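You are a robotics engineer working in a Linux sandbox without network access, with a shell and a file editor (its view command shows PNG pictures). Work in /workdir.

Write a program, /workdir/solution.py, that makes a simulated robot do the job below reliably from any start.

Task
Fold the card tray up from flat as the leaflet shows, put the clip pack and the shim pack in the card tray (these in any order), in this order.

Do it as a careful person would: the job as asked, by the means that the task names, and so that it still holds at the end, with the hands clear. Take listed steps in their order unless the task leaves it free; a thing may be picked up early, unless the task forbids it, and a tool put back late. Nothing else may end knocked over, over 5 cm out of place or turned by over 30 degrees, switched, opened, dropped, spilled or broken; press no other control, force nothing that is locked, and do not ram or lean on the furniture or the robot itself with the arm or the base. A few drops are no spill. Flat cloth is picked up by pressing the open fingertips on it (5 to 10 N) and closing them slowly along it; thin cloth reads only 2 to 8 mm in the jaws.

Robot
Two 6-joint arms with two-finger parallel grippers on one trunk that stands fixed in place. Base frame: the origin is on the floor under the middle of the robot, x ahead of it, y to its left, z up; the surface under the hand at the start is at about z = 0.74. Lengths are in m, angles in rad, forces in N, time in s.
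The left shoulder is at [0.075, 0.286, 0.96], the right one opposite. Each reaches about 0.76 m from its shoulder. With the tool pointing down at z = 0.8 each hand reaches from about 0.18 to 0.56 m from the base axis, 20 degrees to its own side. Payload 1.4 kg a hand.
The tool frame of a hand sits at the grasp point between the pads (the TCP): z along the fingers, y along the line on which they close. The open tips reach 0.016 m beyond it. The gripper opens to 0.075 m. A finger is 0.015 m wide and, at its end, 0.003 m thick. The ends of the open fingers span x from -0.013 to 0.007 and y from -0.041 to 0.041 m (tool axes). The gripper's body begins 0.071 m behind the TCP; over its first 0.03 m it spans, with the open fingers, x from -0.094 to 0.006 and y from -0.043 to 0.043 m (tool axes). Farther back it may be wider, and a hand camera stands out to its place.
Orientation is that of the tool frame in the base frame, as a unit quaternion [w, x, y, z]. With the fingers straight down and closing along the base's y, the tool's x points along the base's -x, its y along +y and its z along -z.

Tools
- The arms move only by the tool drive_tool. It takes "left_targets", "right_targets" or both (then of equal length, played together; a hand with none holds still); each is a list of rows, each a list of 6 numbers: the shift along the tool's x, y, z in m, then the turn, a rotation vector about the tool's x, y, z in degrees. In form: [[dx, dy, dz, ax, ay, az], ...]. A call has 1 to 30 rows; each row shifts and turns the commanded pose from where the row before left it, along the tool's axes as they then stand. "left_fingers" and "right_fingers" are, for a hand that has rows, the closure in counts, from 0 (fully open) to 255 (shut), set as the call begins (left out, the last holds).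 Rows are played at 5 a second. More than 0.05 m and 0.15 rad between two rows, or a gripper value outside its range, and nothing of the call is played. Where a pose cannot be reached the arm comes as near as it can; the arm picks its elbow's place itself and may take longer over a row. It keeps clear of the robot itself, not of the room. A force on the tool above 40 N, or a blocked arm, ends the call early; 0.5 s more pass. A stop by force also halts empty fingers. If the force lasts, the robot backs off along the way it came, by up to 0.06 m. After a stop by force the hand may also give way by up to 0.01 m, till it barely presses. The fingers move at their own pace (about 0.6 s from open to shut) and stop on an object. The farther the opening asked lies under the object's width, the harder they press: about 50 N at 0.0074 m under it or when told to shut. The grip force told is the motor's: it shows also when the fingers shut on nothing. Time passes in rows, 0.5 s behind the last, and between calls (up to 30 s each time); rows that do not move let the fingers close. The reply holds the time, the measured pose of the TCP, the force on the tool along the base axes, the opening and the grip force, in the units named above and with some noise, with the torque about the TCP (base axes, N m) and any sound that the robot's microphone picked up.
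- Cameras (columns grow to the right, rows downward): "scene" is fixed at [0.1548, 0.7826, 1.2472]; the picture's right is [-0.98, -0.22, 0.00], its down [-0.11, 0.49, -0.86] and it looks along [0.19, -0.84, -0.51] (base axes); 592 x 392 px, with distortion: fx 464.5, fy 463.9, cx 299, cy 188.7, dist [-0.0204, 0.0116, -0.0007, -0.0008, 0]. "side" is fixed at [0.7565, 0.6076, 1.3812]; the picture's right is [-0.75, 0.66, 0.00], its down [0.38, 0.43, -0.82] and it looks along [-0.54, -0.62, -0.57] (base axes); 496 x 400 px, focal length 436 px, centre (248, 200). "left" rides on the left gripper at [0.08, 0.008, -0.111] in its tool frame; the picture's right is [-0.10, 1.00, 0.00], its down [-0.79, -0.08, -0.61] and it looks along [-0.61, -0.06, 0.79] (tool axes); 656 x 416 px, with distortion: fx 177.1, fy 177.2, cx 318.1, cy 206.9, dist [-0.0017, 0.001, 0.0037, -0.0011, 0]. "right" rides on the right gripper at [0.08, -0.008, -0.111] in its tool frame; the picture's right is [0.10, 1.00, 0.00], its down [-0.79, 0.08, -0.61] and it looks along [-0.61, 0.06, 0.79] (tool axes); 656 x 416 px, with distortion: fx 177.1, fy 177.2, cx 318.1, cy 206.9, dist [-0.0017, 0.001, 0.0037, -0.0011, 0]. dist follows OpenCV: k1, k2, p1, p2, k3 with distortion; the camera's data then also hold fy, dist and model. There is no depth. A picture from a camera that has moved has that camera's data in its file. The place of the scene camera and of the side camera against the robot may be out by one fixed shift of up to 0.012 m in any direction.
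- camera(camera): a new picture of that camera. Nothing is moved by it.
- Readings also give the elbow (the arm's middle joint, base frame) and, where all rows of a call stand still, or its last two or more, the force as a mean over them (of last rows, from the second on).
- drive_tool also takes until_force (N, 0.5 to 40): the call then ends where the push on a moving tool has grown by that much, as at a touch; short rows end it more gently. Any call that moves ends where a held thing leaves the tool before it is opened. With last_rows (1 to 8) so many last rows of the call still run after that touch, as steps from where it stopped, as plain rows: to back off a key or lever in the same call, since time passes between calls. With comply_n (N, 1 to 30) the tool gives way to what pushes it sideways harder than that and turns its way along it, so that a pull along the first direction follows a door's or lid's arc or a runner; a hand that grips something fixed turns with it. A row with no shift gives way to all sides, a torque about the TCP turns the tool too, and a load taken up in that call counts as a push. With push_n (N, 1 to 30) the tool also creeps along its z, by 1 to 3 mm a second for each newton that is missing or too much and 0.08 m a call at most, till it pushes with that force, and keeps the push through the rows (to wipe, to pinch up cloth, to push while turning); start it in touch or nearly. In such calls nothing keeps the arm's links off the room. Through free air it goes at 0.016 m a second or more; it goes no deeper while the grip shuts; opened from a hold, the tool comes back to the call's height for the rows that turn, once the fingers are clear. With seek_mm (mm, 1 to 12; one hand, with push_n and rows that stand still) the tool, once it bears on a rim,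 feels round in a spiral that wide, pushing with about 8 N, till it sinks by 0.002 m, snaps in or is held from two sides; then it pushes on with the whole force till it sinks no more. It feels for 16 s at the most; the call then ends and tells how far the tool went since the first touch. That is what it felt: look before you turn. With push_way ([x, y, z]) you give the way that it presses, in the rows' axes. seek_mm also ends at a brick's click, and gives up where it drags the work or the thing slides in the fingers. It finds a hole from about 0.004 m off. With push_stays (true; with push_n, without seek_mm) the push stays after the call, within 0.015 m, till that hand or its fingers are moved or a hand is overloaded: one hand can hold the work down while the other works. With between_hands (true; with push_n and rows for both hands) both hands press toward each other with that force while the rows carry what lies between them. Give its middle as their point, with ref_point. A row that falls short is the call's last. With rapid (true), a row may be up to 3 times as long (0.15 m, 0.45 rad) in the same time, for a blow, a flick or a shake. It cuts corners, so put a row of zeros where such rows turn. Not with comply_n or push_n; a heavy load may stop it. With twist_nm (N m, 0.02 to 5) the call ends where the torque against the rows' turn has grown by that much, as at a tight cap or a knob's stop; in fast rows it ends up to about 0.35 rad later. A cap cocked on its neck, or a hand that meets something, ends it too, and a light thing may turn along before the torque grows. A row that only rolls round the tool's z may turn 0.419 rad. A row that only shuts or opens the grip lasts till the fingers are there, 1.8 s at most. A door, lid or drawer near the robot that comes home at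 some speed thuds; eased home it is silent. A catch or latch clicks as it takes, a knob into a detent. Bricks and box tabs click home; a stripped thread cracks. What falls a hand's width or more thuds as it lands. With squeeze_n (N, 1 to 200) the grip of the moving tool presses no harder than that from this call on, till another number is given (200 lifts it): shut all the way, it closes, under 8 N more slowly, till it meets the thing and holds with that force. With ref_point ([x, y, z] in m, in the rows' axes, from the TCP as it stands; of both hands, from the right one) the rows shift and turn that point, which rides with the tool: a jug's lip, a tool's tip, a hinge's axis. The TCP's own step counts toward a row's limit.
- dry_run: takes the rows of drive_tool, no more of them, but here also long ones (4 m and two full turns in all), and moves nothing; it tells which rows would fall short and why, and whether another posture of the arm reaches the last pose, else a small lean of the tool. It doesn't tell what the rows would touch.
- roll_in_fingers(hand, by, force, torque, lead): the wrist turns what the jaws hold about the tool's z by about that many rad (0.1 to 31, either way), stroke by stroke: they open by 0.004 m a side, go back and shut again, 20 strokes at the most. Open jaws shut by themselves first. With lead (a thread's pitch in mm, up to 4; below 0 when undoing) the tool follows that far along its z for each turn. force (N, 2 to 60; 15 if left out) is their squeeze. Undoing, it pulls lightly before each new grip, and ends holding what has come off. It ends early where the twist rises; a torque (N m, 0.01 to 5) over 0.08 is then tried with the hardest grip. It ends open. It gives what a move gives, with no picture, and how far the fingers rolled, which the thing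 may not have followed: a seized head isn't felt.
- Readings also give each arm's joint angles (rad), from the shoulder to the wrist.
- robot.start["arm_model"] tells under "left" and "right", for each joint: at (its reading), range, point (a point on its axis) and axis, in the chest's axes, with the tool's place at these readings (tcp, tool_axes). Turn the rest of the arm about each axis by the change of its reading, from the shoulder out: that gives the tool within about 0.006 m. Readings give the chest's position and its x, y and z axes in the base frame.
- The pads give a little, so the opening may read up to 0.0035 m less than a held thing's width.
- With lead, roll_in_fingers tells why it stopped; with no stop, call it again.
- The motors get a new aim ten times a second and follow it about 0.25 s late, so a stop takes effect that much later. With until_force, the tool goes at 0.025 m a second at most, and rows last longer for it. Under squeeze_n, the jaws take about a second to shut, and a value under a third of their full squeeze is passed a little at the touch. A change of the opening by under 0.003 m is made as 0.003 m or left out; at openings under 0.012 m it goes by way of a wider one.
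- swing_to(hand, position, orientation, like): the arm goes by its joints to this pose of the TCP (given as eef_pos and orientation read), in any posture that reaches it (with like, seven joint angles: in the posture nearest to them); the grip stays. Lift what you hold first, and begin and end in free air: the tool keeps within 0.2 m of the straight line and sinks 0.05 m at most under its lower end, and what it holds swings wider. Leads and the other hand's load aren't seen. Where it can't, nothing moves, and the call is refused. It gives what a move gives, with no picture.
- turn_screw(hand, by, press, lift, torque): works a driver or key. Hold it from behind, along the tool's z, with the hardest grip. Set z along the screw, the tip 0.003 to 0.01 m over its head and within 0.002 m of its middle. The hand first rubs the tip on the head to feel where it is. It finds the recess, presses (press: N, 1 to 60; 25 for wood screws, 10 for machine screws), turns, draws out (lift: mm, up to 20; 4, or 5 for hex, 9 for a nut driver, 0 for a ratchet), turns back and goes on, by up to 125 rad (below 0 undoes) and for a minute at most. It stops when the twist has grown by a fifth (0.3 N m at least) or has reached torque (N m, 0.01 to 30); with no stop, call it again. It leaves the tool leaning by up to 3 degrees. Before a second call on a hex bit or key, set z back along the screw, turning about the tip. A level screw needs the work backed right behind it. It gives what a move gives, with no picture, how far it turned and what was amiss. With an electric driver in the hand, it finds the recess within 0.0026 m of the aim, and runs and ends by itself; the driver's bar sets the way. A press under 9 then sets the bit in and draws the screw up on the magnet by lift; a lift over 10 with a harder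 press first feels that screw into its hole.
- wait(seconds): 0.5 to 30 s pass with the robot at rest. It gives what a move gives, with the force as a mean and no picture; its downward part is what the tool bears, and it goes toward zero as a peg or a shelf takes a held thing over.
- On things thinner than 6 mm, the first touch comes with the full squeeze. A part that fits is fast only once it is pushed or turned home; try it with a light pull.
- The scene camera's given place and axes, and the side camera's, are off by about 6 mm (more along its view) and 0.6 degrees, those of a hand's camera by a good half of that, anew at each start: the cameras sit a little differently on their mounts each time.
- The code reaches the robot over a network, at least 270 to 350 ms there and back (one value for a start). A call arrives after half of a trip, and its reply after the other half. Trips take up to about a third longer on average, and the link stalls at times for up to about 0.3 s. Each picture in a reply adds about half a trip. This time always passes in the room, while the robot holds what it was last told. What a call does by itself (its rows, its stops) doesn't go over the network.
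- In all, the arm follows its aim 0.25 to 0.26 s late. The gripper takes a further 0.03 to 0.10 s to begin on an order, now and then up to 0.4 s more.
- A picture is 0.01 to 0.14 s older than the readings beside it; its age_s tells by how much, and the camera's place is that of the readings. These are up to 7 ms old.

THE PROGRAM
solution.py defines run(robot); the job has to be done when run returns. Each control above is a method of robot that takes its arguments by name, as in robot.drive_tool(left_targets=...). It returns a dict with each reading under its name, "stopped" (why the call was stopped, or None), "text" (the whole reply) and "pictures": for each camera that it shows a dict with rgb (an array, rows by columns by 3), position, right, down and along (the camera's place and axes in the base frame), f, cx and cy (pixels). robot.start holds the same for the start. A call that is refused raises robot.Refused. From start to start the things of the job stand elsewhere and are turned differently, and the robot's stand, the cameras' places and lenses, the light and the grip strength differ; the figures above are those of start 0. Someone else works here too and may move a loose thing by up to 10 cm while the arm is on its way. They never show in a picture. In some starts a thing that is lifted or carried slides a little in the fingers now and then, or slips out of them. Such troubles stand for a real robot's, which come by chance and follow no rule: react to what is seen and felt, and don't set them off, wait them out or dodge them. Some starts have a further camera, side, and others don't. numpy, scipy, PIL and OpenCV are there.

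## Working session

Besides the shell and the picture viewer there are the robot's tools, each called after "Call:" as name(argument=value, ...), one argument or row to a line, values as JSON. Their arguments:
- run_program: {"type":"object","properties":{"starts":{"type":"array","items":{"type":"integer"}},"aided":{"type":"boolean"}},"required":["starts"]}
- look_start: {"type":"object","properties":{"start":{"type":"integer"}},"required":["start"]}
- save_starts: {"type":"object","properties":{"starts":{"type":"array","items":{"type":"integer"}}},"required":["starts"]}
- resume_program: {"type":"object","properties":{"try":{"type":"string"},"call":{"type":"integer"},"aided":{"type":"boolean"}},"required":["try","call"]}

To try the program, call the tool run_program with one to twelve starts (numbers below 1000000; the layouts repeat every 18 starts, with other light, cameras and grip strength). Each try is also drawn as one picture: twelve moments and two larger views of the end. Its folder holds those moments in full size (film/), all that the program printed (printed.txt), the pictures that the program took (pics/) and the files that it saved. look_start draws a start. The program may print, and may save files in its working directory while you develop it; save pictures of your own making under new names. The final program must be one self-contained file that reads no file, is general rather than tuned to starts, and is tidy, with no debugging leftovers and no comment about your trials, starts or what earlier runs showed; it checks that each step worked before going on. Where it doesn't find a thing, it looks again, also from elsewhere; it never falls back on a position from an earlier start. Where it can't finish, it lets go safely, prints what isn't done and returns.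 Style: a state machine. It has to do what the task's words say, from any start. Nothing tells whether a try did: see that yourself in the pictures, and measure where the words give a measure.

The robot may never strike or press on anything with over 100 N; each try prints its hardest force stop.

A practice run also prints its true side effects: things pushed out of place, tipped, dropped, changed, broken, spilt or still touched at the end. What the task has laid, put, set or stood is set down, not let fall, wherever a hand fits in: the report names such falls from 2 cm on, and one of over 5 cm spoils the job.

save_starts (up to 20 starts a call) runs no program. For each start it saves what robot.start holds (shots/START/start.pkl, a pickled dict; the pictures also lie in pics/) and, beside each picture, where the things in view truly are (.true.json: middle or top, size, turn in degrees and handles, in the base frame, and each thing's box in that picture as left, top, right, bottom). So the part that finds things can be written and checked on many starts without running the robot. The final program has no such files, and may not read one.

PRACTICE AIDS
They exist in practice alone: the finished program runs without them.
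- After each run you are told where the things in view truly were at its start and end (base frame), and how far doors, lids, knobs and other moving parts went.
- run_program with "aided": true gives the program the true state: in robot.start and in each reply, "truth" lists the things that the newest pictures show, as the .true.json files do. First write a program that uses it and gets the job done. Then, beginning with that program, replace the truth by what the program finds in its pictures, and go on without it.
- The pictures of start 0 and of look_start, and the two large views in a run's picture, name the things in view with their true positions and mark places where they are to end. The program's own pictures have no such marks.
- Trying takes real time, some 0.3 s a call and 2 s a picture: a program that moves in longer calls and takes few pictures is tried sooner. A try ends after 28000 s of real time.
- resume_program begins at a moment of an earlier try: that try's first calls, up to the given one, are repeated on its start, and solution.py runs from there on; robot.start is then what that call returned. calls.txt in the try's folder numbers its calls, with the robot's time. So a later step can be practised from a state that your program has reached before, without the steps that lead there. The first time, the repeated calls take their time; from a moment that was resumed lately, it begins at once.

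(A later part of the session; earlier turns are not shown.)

View /workdir/v/a.png

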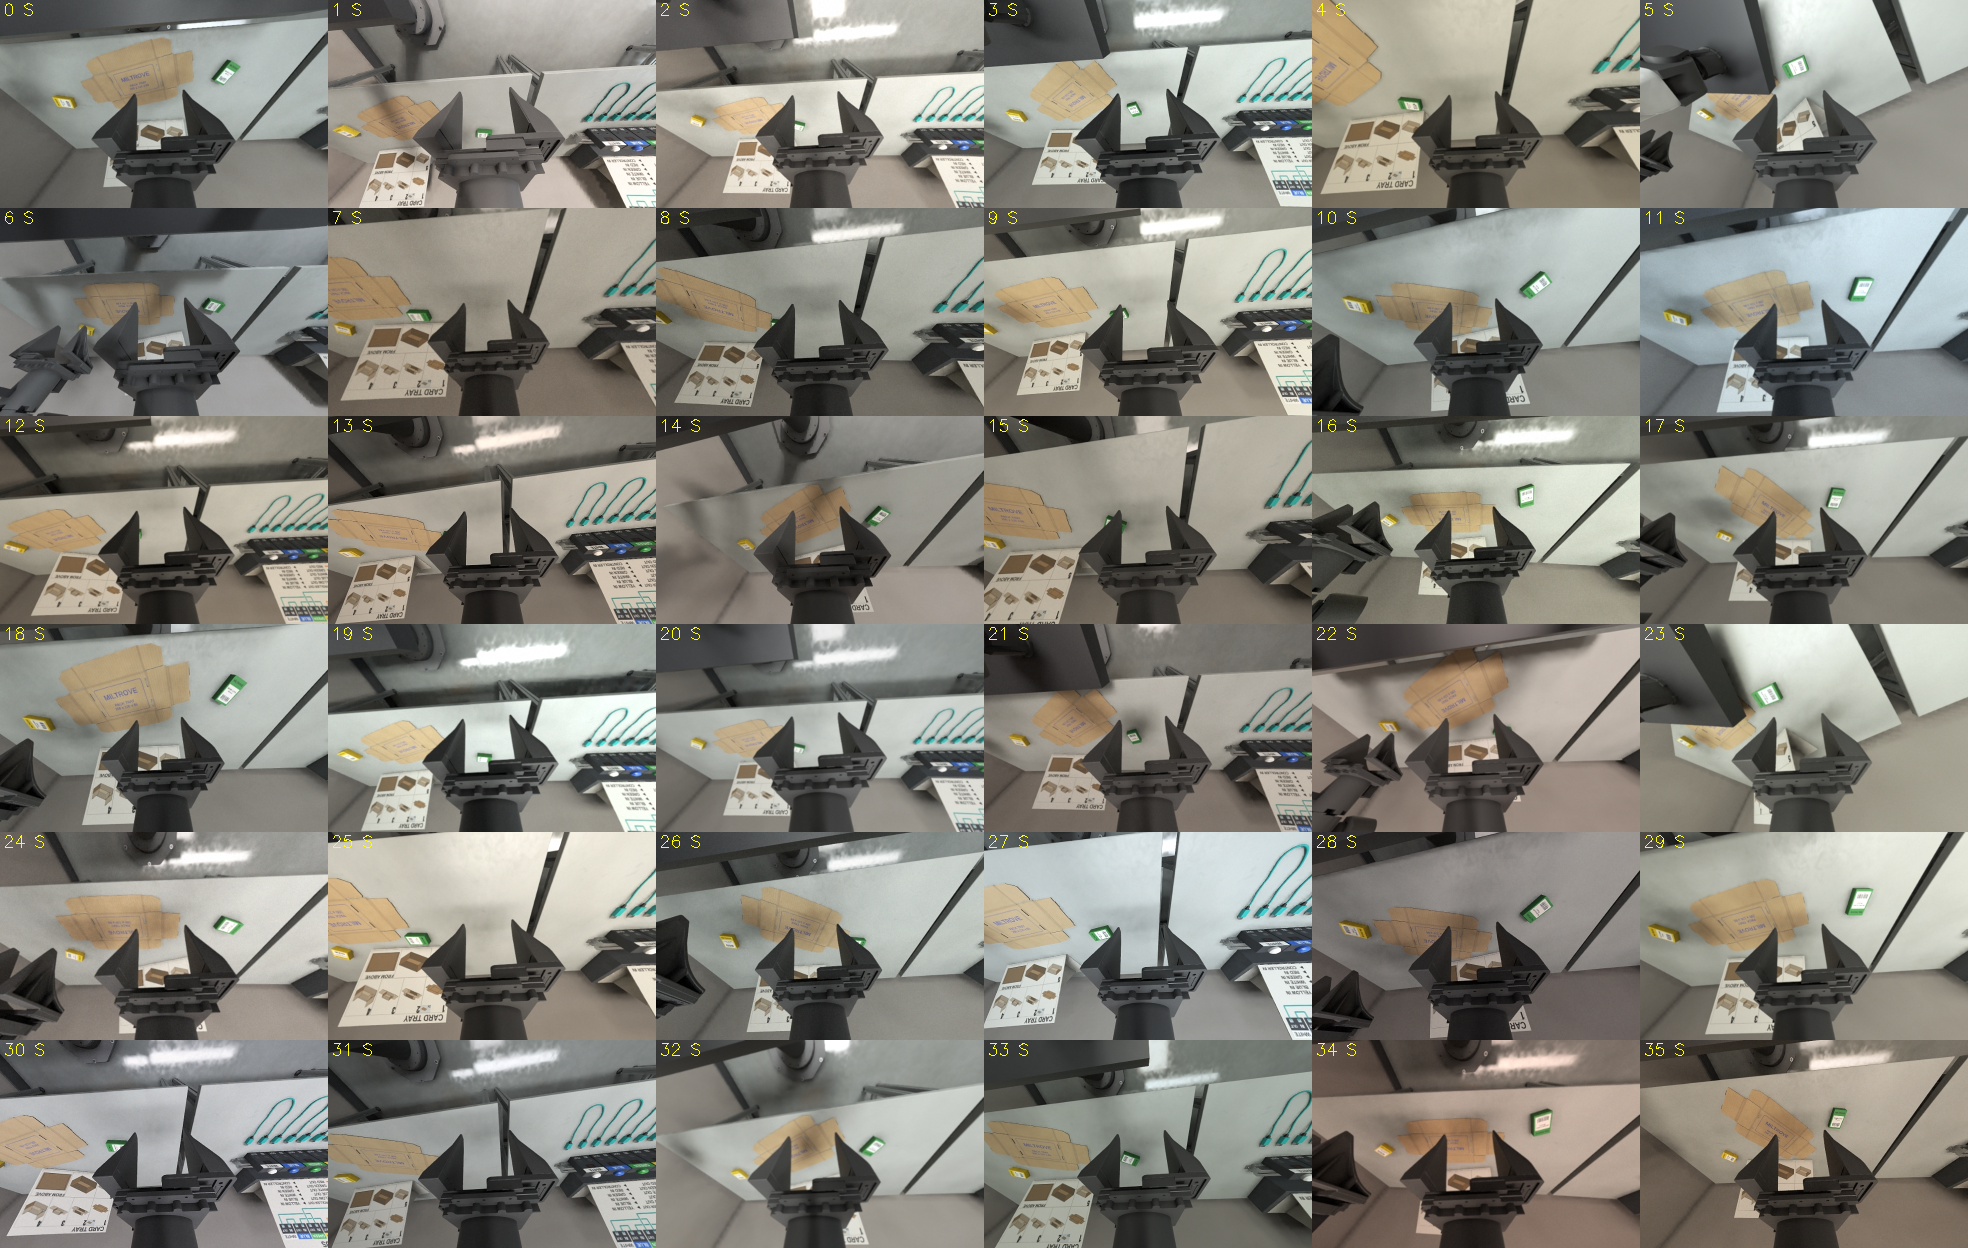

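```bash
cd /workdir && ls && wc -l src/*.py && cat mk.sh && cat src/lib.py
```

```text
__pycache__
an1.py
an2.py
an3.py
an4.py
an5.py
an6.py
an7.py
an8.py
an9.py
dump.py
mk.sh
mont.py
pics
rect0.py
rect1.py
res2.pkl
runs
scan1.py
shots
sim.py
solution.py
src
start0
summ.py
tm.npy
top.py
txt.py
v
  131 src/ctl.py
   12 src/d1.py
   24 src/d2.py
   17 src/d3.py
   18 src/e1.py
   13 src/e10.py
    9 src/e11.py
    8 src/e12.py
   20 src/e13.py
   10 src/e14.py
    7 src/e15.py
    7 src/e16.py
    5 src/e17.py
    7 src/e18.py
    7 src/e19.py
   21 src/e2.py
    9 src/e20.py
    5 src/e21.py
    8 src/e22.py
   16 src/e3.py
   21 src/e4.py
    4 src/e5.py
    3 src/e6.py
    2 src/e7.py
   14 src/e8.py
   10 src/e9.py
   10 src/hull.py
  105 src/lib.py
  135 src/ops.py
   75 src/vis.py
  733 total
#!/bin/bash
# usage: mk.sh exp [rundir mark]
cd /workdir; python3 - "$@" <<'P'
import sys,pickle,base64,zlib,numpy as np
s=''.join(open(f'src/{n}.py').read() for n in ['lib','vis','ctl','ops'])
enc=lambda o:'pickle.loads(__import__("zlib").decompress(__import__("base64").b64decode(%r)))'%base64.b64encode(zlib.compress(pickle.dumps(o)))
s+='PRINT=%s.astype(np.float32)/150\n'%enc(np.clip(np.load('tm.npy')*150,0,255).astype(np.uint8))
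st=None
if len(sys.argv)>2:
    import glob;r=glob.glob('runs/%s_*'%sys.argv[2])[0];st=pickle.load(open(r+'/states.pkl','rb'))[sys.argv[3]];print('resume',r,'call',st['n'])
s+='STATE=%s\n'%enc(st)
s+=open(f'src/{sys.argv[1]}.py').read();open('solution.py','w').write(s);compile(s,'s','exec')
P
import numpy as np, cv2, pickle, time
from scipy.spatial.transform import Rotation as Ro
from scipy.optimize import least_squares
np.set_printoptions(precision=4, suppress=True, linewidth=200)
HANDS=('left','right')
def pose(R=np.eye(3),p=(0,0,0)):
    T=np.eye(4);T[:3,:3]=R;T[:3,3]=p;return T
def rot(v): return Ro.from_rotvec(v).as_matrix()
def logr(R): return Ro.from_matrix(R).as_rotvec()
def Rx(d): return rot([np.radians(d),0,0])
def Ry(d): return rot([0,np.radians(d),0])
def Rz(d): return rot([0,0,np.radians(d)])
def inv(T): return pose(T[:3,:3].T,-T[:3,:3].T@T[:3,3])
def app(T,P): return np.asarray(P,float)@T[:3,:3].T+T[:3,3]
def qpose(p,q): return pose(Ro.from_quat([q[1],q[2],q[3],q[0]]).as_matrix(),p)
def quat(T):
    x,y,z,w=Ro.from_matrix(T[:3,:3]).as_quat();return [float(w),float(x),float(y),float(z)]
def ortho(R):
    u,s,v=np.linalg.svd(R);return u@v
DOWN=np.diag([-1.,1,-1])
def blend(A,B,s): return pose(A[:3,:3]@rot(s*logr(A[:3,:3].T@B[:3,:3])),A[:3,3]+s*(B[:3,3]-A[:3,3]))
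J6=[0,1,3,4,5,6]
class Kin:
    def __init__(s,m,chest):
        s.at=np.array(m['at'])[J6];s.rng=np.array(m['range'])[J6]
        s.pt=np.array(m['point'])[J6]+chest;a=np.array(m['axis'])[J6];s.ax=a/np.linalg.norm(a,axis=1)[:,None]
        s.T0=pose(ortho(np.array(m['tool_axes']).T),np.array(m['tcp'])+chest)
        s.K=[np.cross(np.eye(3),a) for a in s.ax]
    def chain(s,q):
        T=np.eye(4);A=np.zeros((6,3));P=np.zeros((6,3));E=np.eye(4)
        for i in range(6):
            A[i]=T[:3,:3]@s.ax[i];P[i]=T[:3,:3]@s.pt[i]+T[:3,3]
            d=q[i]-s.at[i];R=np.eye(3)+np.sin(d)*s.K[i]+(1-np.cos(d))*s.K[i]@s.K[i]
            E[:3,:3]=R;E[:3,3]=s.pt[i]-R@s.pt[i];T=T@E
        return T@s.T0,A,P
    def fk(s,q): return s.chain(q)[0]
    def jac(s,q):
        T,A,P=s.chain(q);return T,np.vstack([np.cross(A,T[:3,3]-P).T,A.T])
    def ik(s,G,q,margin=0.0,n=60):
        q=np.array(q,float)
        for _ in range(n):
            T,J=s.jac(q);e=np.r_[G[:3,3]-T[:3,3],logr(G[:3,:3]@T[:3,:3].T)]
            w=np.array([1,1,1,.2,.2,.2]);e=e*w;J=J*w[:,None]
            if np.linalg.norm(e)<2e-5: break
            dq=np.linalg.solve(J.T@J+1e-5*np.eye(6),J.T@e);dq*=min(1,.4/np.abs(dq).max())
            q=np.clip(q+dq,s.rng[:,0]+margin,s.rng[:,1]-margin)
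        return q,np.linalg.norm(e)
def campose(c): return pose(ortho(np.array([c['right'],c['down'],c['along']]).T),c['position'])
def project(c,Q):
    z=np.maximum(Q[...,2],1e-3);x=Q[...,0]/z;y=Q[...,1]/z;k1,k2,p1,p2,k3=c.get('dist',np.zeros(5));r=np.minimum(x*x+y*y,9)
    s=1+r*(k1+r*(k2+r*k3))
    return np.stack([c['f']*(x*s+2*p1*x*y+p2*(r+2*x*x))+c['cx'],c.get('fy',c['f'])*(y*s+p1*(r+2*y*y)+2*p2*x*y)+c['cy']],-1)
class Rig:
    def __init__(s,robot,model=None):
        s.robot=robot;s.r=robot.start;s.log=[];s.n=0
        s.model=model or robot.start['arm_model']
        s.kin={h:Kin(s.model[h],np.array([0,0,.96])) for h in HANDS}
        s.cmd={h:s.read(h) for h in HANDS};s.truth=robot.start.get('truth')
    def read(s,h): return qpose(s.r[h+'_eef_pos'],s.r[h+'_orientation'])
    def q(s,h): return np.array(s.r[h+'_joint angles'])[J6]
    def force(s,h): return np.array(s.r.get(h+'_mean force',s.r[h+'_ft_force']))
    def took(s,r,kind):
        s.r=r;s.n+=1;s.truth=r.get('truth')
        s.log.append(dict(kind=kind,n=s.n,r={k:v for k,v in r.items() if k!='pictures'},cmd={h:s.cmd[h].copy() for h in HANDS}))
        if r['stopped']: print('STOP',s.n,r['stopped'])
        for l in r['text'].split('\n'):
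            if not l.startswith(('t:','left_','right_','chest')) and 'joints allow' not in l and l.strip() and not (r['stopped'] and r['stopped'] in l): print('  !',s.n,l[:200])
        for h in HANDS:
            if r['stopped'] or h+' hand out of reach' in r['text']: s.lost(h)
        return r
    def lost(s,h): s.cmd[h]=s.read(h)
    def swing(s,h,T):
        r=s.robot.swing_to(hand=h,position=[float(x) for x in T[:3,3]],orientation=quat(T));s.cmd[h]=T.copy();return s.took(r,'swing')
    def cam(s,name):
        r=s.robot.camera(camera=name);c=r['pictures'][name];s.n+=1;s.truth=r.get('truth')
        s.log.append(dict(kind='cam',n=s.n,name=name,c=c,r={k:v for k,v in s.r.items() if k!='pictures'},truth=s.truth,cmd={h:s.cmd[h].copy() for h in HANDS}))
        return c
    def play(s,paths,fingers={},**kw):
        n=max(len(p) for p in paths.values())
        for i in range(0,n,30):
            a={}
            for h,p in paths.items():
                rows=[]
                for k in range(i,min(n,i+30)):
                    T=p[min(k,len(p)-1)];D=inv(s.cmd[h])@T
                    rows.append([float(x) for x in np.r_[D[:3,3],np.degrees(logr(D[:3,:3]))]]);s.cmd[h]=T.copy()
                a[h+'_targets']=rows
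                if h in fingers and i==0: a[h+'_fingers']=int(fingers[h])
            r=s.took(s.robot.drive_tool(**a,**kw),'drive')
            if r['stopped'] or 'out of reach' in r['text']: break
        return r
    def line(s,A,ways,step=.03,turn=.12):
        out=[]
        for B in ways:
            n=int(np.ceil(max(np.linalg.norm(B[:3,3]-A[:3,3])/step,np.linalg.norm(logr(A[:3,:3].T@B[:3,:3]))/turn,1e-6)))
            out+=[blend(A,B,(k+1)/n) for k in range(n)];A=B
        return out
    def go(s,h,ways,step=.03,f=None,still=0,**kw):
        if isinstance(ways,np.ndarray): ways=[ways]
        p=s.line(s.cmd[h],ways,step);return s.play({h:p+[p[-1]]*still},{} if f is None else {h:f},**kw)
    def save(s): pickle.dump(dict(log=s.log,model=s.model,start={k:v for k,v in s.robot.start.items()}),open('log.pkl','wb'))
    def things(s): return {t['name']:t for t in s.truth or []}
    def angles(s):
        sh={'right':'R','left':'L','front':'f','back':'b','ear':'E','outer':'O','inner':'I','wall':'','top':'T'}
        return ' '.join(sorted(''.join(sh[w] for w in n.split()[2:])+'=%.0f'%t['now'] for n,t in s.things().items() if 'now' in t and abs(t['now'])>0.4))
```

```bash
cd /workdir && cat src/vis.py && cat src/ctl.py
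```

```text
OUT=[(0,128),(104.8,128),(104.8,126.3),(141.5,123),(165.5,110.6),(165.5,73),(163,70),(105,70),(105,67.7),(171.3,67.7),(171.3,64.2),(237.3,61),(237.3,0)]
def blank_template(s=1,W=260,H=150):
    k=8;im=np.ones(((2*H*s+1)*k,(2*W*s+1)*k),np.float32)
    def px(P): return np.round((np.array(P,float)+[W,H])*s*k+(k-1)/2).astype(np.int32)
    for a in(1,-1):
        for b in(1,-1):
            cv2.fillPoly(im,[px(np.array([(0,0)]+OUT)*[a,b])],0)
    for a in(1,-1):
        for b in(1,-1):
            cv2.fillPoly(im,[px(np.array([(98.7,21.3),(103.3,21.3),(103.3,49),(98.7,49)])*[a,b])],1)
    P=[(a*(79.2+6*np.cos(t)),b*(46.4+6*np.sin(t))) for a,b,ts in[(1,1,1),(-1,1,-1),(-1,-1,1),(1,-1,-1)] for t in np.linspace(0,np.pi/2,6)[::ts]]
    cv2.polylines(im,[px(P)],True,1,int(1.6*s*k))
    return cv2.resize(im,(2*W*s+1,2*H*s+1),interpolation=cv2.INTER_AREA)
def noncard(c):
    if 'nc' not in c:
        f=c['rgb'].astype(np.float32)+2
        x=(f[...,0]-f[...,2])/(f[...,0]+f[...,2]);lum=f.mean(2)
        xs=cv2.GaussianBlur(x,(0,0),1.5);ls=cv2.GaussianBlur(lum,(0,0),1.5)
        m=(xs>.13)&(ls>60)&(f[...,2]>.35*f[...,1]);x0=np.median(x[m]) if m.any() else .2;l0=np.median(lum[m]) if m.any() else 120
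        c['nc']=np.clip((x0-x)/.22,-.3,2).astype(np.float32)
        dark=cv2.morphologyEx(((xs<x0*.5)&(ls<.72*l0)).astype(np.uint8),cv2.MORPH_OPEN,np.ones((7,7),np.uint8))
        c['ok']=1-cv2.dilate(dark,np.ones((9,9),np.uint8)).astype(np.float32)
        thick=cv2.morphologyEx((xs<x0*.5).astype(np.uint8),cv2.MORPH_OPEN,np.ones((11,11),np.uint8))
        c['ok2']=np.minimum(c['ok'],1-cv2.dilate(thick,np.ones((7,7),np.uint8)))
    return c['nc']
def rectify(c,T,U,V,img):
    m=project(c,app(T,np.stack([U,V,0*U],-1))).astype(np.float32)
    return [cv2.remap(i,m[...,0],m[...,1],cv2.INTER_LINEAR) for i in img]
def align(c,T,tm,s,sigs,mask=None,key='ok',prior=(.02,.1),top=1.):
    "T: tray top in camera frame"
    H,W=tm.shape;U,V=np.meshgrid((np.arange(W)-(W-1)/2)/s/1000,(np.arange(H)-(H-1)/2)/s/1000)
    nc=np.minimum(noncard(c),top)
    for sg in sigs:
        a,ok=rectify(c,T,U,V,[nc,c[key]]);ok=(ok>.99).astype(np.float32)
        if mask is not None: ok=ok*mask
        B=lambda x:cv2.GaussianBlur(x,(0,0),sg*s)
        w=B(ok);A=B(a*ok)/(w+1e-4);M=B(tm*ok)/(w+1e-4)
        gy,gx=np.gradient((A+M)/2,1/s/1000);C=inv(T)[:3,3]
        st=max(1,int(sg*s/1.5));sel=np.zeros_like(ok,bool);sel[::st,::st]=1;sel&=(w>.8)&(ok>0)
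        u,v,gx,gy=U[sel],V[sel],gx[sel],gy[sel];gz=(gx*(u-C[0])+gy*(v-C[1]))/C[2]
        J=np.stack([gx,gy,gz,gz*v,-gz*u,gy*u-gx*v,-M[sel],-1+0*u,-u,-v],1);e=(M-A)[sel]
        wt=np.ones(len(e))/(1+((u-C[0])**2+(v-C[1])**2+C[2]**2)/.15**2)
        w2=wt
        for _ in range(3):
            Hs=(J.T*w2)@J/.1**2/10+np.diag([prior[0]**-2]*3+[prior[1]**-2]*3+[10,10,1,1]);x=np.linalg.solve(Hs,(J.T*w2)@e/.1**2/10)
            w2=wt/(1+((e-J@x)/.15)**2)
        T=T@pose(rot(x[3:6]),x[:3])
    cc=np.corrcoef(A[sel],M[sel])[0,1] if sel.sum()>20 else 0
    return T,cc,Hs[:6,:6]
def find_tip(c,guess,up):
    "pixel of a dark finger's end near guess; up: unit pixel direction along the finger"
    k=4;side=np.array([-up[1],up[0]]);a,b=np.meshgrid(np.arange(-20*k,20*k+1)/k,np.arange(-18*k,26*k+1)/k)
    m=(guess+a[...,None]*side-b[...,None]*up).astype(np.float32)
    im=cv2.remap(c['rgb'].astype(np.float32).mean(2),m[...,0],m[...,1],cv2.INTER_CUBIC)
    lo=np.percentile(im[-6*k:],8);hi=np.median(im[:20*k])
    if hi<lo*1.5: return None
    n,lab=cv2.connectedComponents((im<(lo+hi)/2).astype(np.uint8))
    cnt=np.bincount(lab[-1],minlength=n);cnt[0]=0
    if cnt.max()==0: return None
    M=lab==cnt.argmax();top=np.nonzero(M.sum(1)>=1.5*k)[0][0]
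    if top<2: return None
    r=M[top+2*k:top+5*k]
    if not 3*k<r.sum(1).mean()<10*k: return None
    return guess+a[0][np.nonzero(r)[1]].mean()*side-b[top,0]*up
def tips_seen(c,X,width,T=(.006,.0017,.0155)):
    out=[]
    for sg in(1,-1):
        P=np.array([T[0],sg*(width/2+T[1]),T[2]]);g=project(c,app(X,P));up=g-project(c,app(X,P-[.003,0,.01]));up/=np.linalg.norm(up)
        p=find_tip(c,g,up)
        if p is None: return None
        out.append((P,p))
    return out
def mount_fix(c,X,seen):
    f=lambda x:np.r_[np.concatenate([project(c,app(X@pose(rot(x[3:]),x[:3]),P))-p for P,p in seen])/.3,x[:3]/.003,x[3:]/.006]
    return least_squares(f,np.zeros(6),x_scale=.003).x
LAG=np.array([.005,.023,.015,.015,.013,.012]);KP=np.array([80,80,80,10,10,10.])
PRI=np.r_[[.02,.025,.025,.03,.03,.04],[.003]*3,[.02]*3,[.005]*3,[.012]*3,[.004,.006,.012],[.004,.002,.002,.003,.003,.003]]
NP=len(PRI);TOP=.743
def twist(A,B): return np.r_[B[:3,3]-A[:3,3],logr(B[:3,:3]@A[:3,:3].T)]
def L1(v): return '('+' '.join('%.1f'%x for x in v)+')'
class Abort(Exception): pass
class Bot(Rig):
    def lost(s,h):
        if s.r['stopped'] and ('(%s hand)'%h not in s.r['stopped']) and 'hand)' in s.r['stopped']: return
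        s.sync(h)
        if not s.r['stopped'] or 'held thing' not in s.r['stopped']: raise Abort('lost '+h)
    def sync(s,h): s.cmd[h]=s.read(h);s.goal[h]=s.now(h);s.qd[h]=s.qm(h);s.F[h]=np.zeros(6);s.sg[h]=np.zeros(6)
    def __init__(s,robot,state=None):
        super().__init__(robot,state and state['model'])
        s.x=np.zeros(3+2*NP);s.P=np.diag(np.r_[.02,.02,.1,PRI,PRI]**2)
        s.mount={h:np.zeros(6) for h in HANDS};s.tips={h:[] for h in HANDS};s.goal={};s.qd={h:s.q(h) for h in HANDS};s.sg={h:np.zeros(6) for h in HANDS}
        s.bias={h:np.zeros(6) for h in HANDS};s.F={h:np.zeros(6) for h in HANDS};s.flip=1;s.states={};s.lag={h:np.array([.85*LAG,-.85*LAG]) for h in HANDS}
        if state: s.__dict__.update(state)
        else: s.goal={h:s.read(h) for h in HANDS}
    def mark(s,name):
        import copy
        s.states[name]=copy.deepcopy({k:getattr(s,k) for k in s.__dict__ if k not in('robot','r','log','kin','states','truth')});print('MARK',name,s.n)
        pickle.dump(s.states,open('states.pkl','wb'))
    def par(s,h,x=None): i=3+NP*HANDS.index(h);return (s.x if x is None else x)[i:i+NP]
    def qm(s,h): return s.kin[h].ik(s.read(h),s.q(h),-.1)[0]
    def load(s,h):
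        q=s.qm(h);return s.kin[h].ik(s.cmd[h],q,-.1)[0]-q
    def true(s,h,q,x=None,sg=0):
        p=s.par(h,x);k=s.kin[h];_,ax,pt=k.chain(q)
        com=np.array([(pt[2]+pt[1])/2,(pt[3]+pt[2])/2,pt[5]]);W=np.array([1.5,1.2,1.3])[:,None]*[0,0,-9.8]
        dq=p[:6]+p[21:27]*sg
        for j in(1,2,3): dq[j]+=p[17+j]*ax[j]@np.cross(com[j-1:]-pt[j],W[j-1:]).sum(0)
        T=k.fk(q+dq)@pose(rot(p[9:12]),p[6:9]);R=rot(p[15:18]);o=np.array([.35,0,.8])
        return pose(R,p[12:15]+o-R@o)@T
    def tray(s,x=None):
        x=s.x if x is None else x;return pose(rot([0,0,x[2]]),[x[0],x[1],TOP])
    def now(s,h): return s.true(h,s.qm(h),sg=np.tanh(s.load(h)/.005))
    def here(s,h): return inv(s.tray())@s.now(h)
    def look(s,h,flat=False,update=True,tips=False,mask=None):
        c=s.cam(h);X=inv(campose(c))@s.read(h)
        if tips:
            t=tips_seen(c,X,s.r[h+'_grip_width'])
            if t: s.tips[h]+=t;s.mount[h]=mount_fix(c,X,s.tips[h])
        X=X@pose(rot(s.mount[h][3:]),s.mount[h][:3]);q=s.qm(h);sg=np.tanh(s.load(h)/.005)
        f=lambda x:X@inv(s.true(h,q,x,sg))@s.tray(x)
        T0=f(s.x);T=T0@pose(Rz(-90*s.flip))
        if flat: T,cc,H=align(c,T,BLANK,1,[12,12,8,8,5,5,3,2])
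        T,cc,H=align(c,T,PRINT,2,[2,1.5,1] if flat else [6,4,4,2,2,1.5,1],top=1.5,prior=(.01,.04),mask=mask)
        G=np.kron(np.eye(2),Rz(-90*s.flip));H=G@H@G.T;T=T@pose(Rz(90*s.flip));c['T']=T;c['X']=X
        d=lambda A:(lambda D:np.r_[D[:3,3],logr(D[:3,:3])])(inv(T0)@A)
        z=d(T);e=(inv(T)@X)[:3,3]-(inv(T0)@X)[:3,3]
        print('look',h,s.n,'cc %.2f'%cc,'tip moves',(e*1000).round(1),np.degrees(z[3:]).round(1))
        if update and cc>.7:
            J=np.array([d(f(s.x+1e-5*u))/1e-5 for u in np.eye(len(s.x))]).T
            Rm=np.linalg.inv(H)+np.diag(np.r_[[.0005]*3,[.003]*3]**2)
            K=s.P@J.T@np.linalg.inv(J@s.P@J.T+Rm);s.x=s.x+K@z;s.P=s.P-K@J@s.P
        return c
    def loosen(s,a=.004): s.P[:3,:3]+=np.diag([a,a,a*8])**2
    def solve(s,h,T,q):
        for _ in range(3):
            G=s.kin[h].fk(q)@inv(s.true(h,q))@T;q,e=s.kin[h].ik(G,q,.03)
        if e>.004: raise Abort('UNREACH %s %.4f %s'%(h,e,q.round(2)))
        return q
    def cmds(s,h,path,F=None):
        out=[];F0=np.r_[s.F[h],0,0,0][:6];F=F0 if F is None else np.array(F,float)
        for i,T in enumerate(path):
            q=s.solve(h,T,s.qd[h]);s.sg[h]=np.clip(s.sg[h]+(q-s.qd[h])/.003,-1,1);s.qd[h]=q
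            f=F0+(F-F0)*min(1,(i+1)/min(len(path),4))
            out.append(s.kin[h].fk(np.clip(q+np.abs(s.sg[h])*np.where(s.sg[h]>0,*s.lag[h])+s.kin[h].jac(q)[1].T@f/KP,*s.kin[h].rng.T)))
        s.goal[h]=path[-1];s.F[h]=F
        return s.line(s.cmd[h],out,.049,.145)
    def move(s,ways,step=.025,f={},F={},still=0,turn=.1,at=(0,0,.016),free=False,**kw):
        "ways, forces in the tray's frame"
        Tr=s.tray();P={}
        for h,w in ways.items():
            w=[w] if isinstance(w,np.ndarray) else w
            W=None
            if h in F:
                W=Tr[:3,:3]@np.array(F[h],float);W=np.r_[W,np.cross(Tr[:3,:3]@w[-1][:3,:3]@np.array(at),W)]
            p=s.cmds(h,s.line(s.goal[h],[Tr@T for T in w],step,turn),W);P[h]=p+[p[-1]]*still
        r=s.play(P,f,**kw)
        if free:
            for h in ways:
                e=np.clip(s.qd[h]-s.qm(h),-.04,.04)
                for i,d in enumerate((1,-1)): s.lag[h][i]+=.6*e*(s.sg[h]*d>.9)
        return r
    def err(s,h): return twist(s.goal[h],s.now(h))
    def settle(s,h,tol=.001,n=3):
        for i in range(n):
            e=s.err(h)
            if np.linalg.norm(e[:3])<tol: break
            qm=s.qm(h);l=s.load(h);d=-np.linalg.solve(s.kin[h].jac(qm)[1],e);s.qd[h]=qm+d
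            big=np.abs(d)>.0015;sg=np.sign(d)
            l=np.where(big,sg*np.maximum(l*sg,.8*LAG),l);s.sg[h]=np.where(big,sg,s.sg[h])
            s.play({h:s.line(s.cmd[h],[s.kin[h].fk(qm+d*big+l)],.049,.145)})
        return s.err(h)
    def say(s,tag,*hs):
        t=s.things().get('card tray',{})
        print(tag,s.n,*['%s p%s e%s r%s F%s w%.1f/%.0f'%(h[0],L1(1000*app(s.here(h),[0,0,.016])),L1(1000*s.tray()[:3,:3].T@s.err(h)[:3]),L1(57.3*s.tray()[:3,:3].T@s.err(h)[3:]),L1(s.tray()[:3,:3].T@s.force(h)),1000*s.r[h+'_grip_width'],s.r[h+'_gripper_force']) for h in hs],'|',s.angles(),*([(*np.round(np.array(t['centre'])*1000).astype(int).tolist(),int(t['yaw']),t['tilt'])] if t else []))
BLANK=blank_template(1)
def tool(p,yaw=0,rx=0,ry=0,at=(0,0,.016)):
    "tip at p (mm, tray frame); rx, ry: lean about the tray's X, Y"
    R=Ry(ry)@Rx(rx)@Rz(yaw)@DOWN;return pose(R,np.array(p)/1000-R@np.array(at))
def calibrate(g):
    t=g.things()['card tray'];yaw=t['yaw'];g.flip=1 if yaw<0 else -1
    g.x[:3]=[*t['centre'][:2],np.radians(yaw+90*g.flip)]
    g.move({h:inv(g.tray())@pose(Rz(-sg*20)@DOWN,[.3,sg*.3,.92]) for h,sg in(('left',1),('right',-1))},step=.04)
    for h,sg in(('left',1),('right',-1)):
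        home=inv(g.tray())@g.goal[h]
        for p,yaw,rx,ry in[((30,30,90),-20,0,-15),((0,20,40),-80,-10,-10),((-30,60,30),-70,0,-30),((50,40,30),10,-15,0),((20,-10,50),-40,-25,-10)]:
            g.move({h:tool((p[0],sg*p[1],p[2]),sg*yaw,sg*rx,ry)},f={h:0},step=.035);g.look(h,flat=True,tips=True);g.say('cal',h)
        g.move({h:home},step=.04)
    print(g.mount)
SG={'left':1,'right':-1}
def drag(g,x,y,yaw):
    both=lambda f:{h:f(SG[h]) for h in HANDS}
    g.move(both(lambda s:[tool((0,s*130,60),-s*45),tool((0,s*130,8),-s*45)]),f=both(lambda s:0))
    g.move(both(lambda s:tool((0,s*130,-1),-s*45)),F=both(lambda s:(0,0,-5)),step=.003);g.say('press','left','right')
    A=g.tray();a={h:g.here(h) for h in HANDS};D=inv(A)@pose(Rz(yaw),[x,y,TOP]);d=D[:2,3]/np.linalg.norm(D[:2,3])
    g.move(both(lambda s:D@tool((0,s*130,-1),-s*45)),F=both(lambda s:(*d*1.5,-5)),step=.01);g.say('dragged','left','right')
    g.move(both(lambda s:D@tool((0,s*130,-1),-s*45)),F=both(lambda s:(0,0,-5)),still=1)
    p=[app(g.now(h),[0,0,.016]) for h in HANDS];p0=[app(A@a[h],[0,0,.016]) for h in HANDS]
    ang=lambda p:np.arctan2(*(p[0]-p[1])[1::-1]);g.x[2]+=ang(p)-ang(p0);g.x[:2]+=(np.mean(p,0)-np.mean(p0,0))[:2];g.loosen(.1)
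    g.move(both(lambda s:[tool((0,s*130,10),-s*45),tool((0,s*130,60),-s*45,0,0)]),F=both(lambda s:(0,0,0)),step=.015)
    for h in HANDS: g.look(h,flat=True)
    print(g.x[:3])
def run(robot):
    g=Bot(robot,STATE)
    try: job(g)
    except Abort as e: print('ABORT',e)
    finally: g.mark('end');g.save()
```

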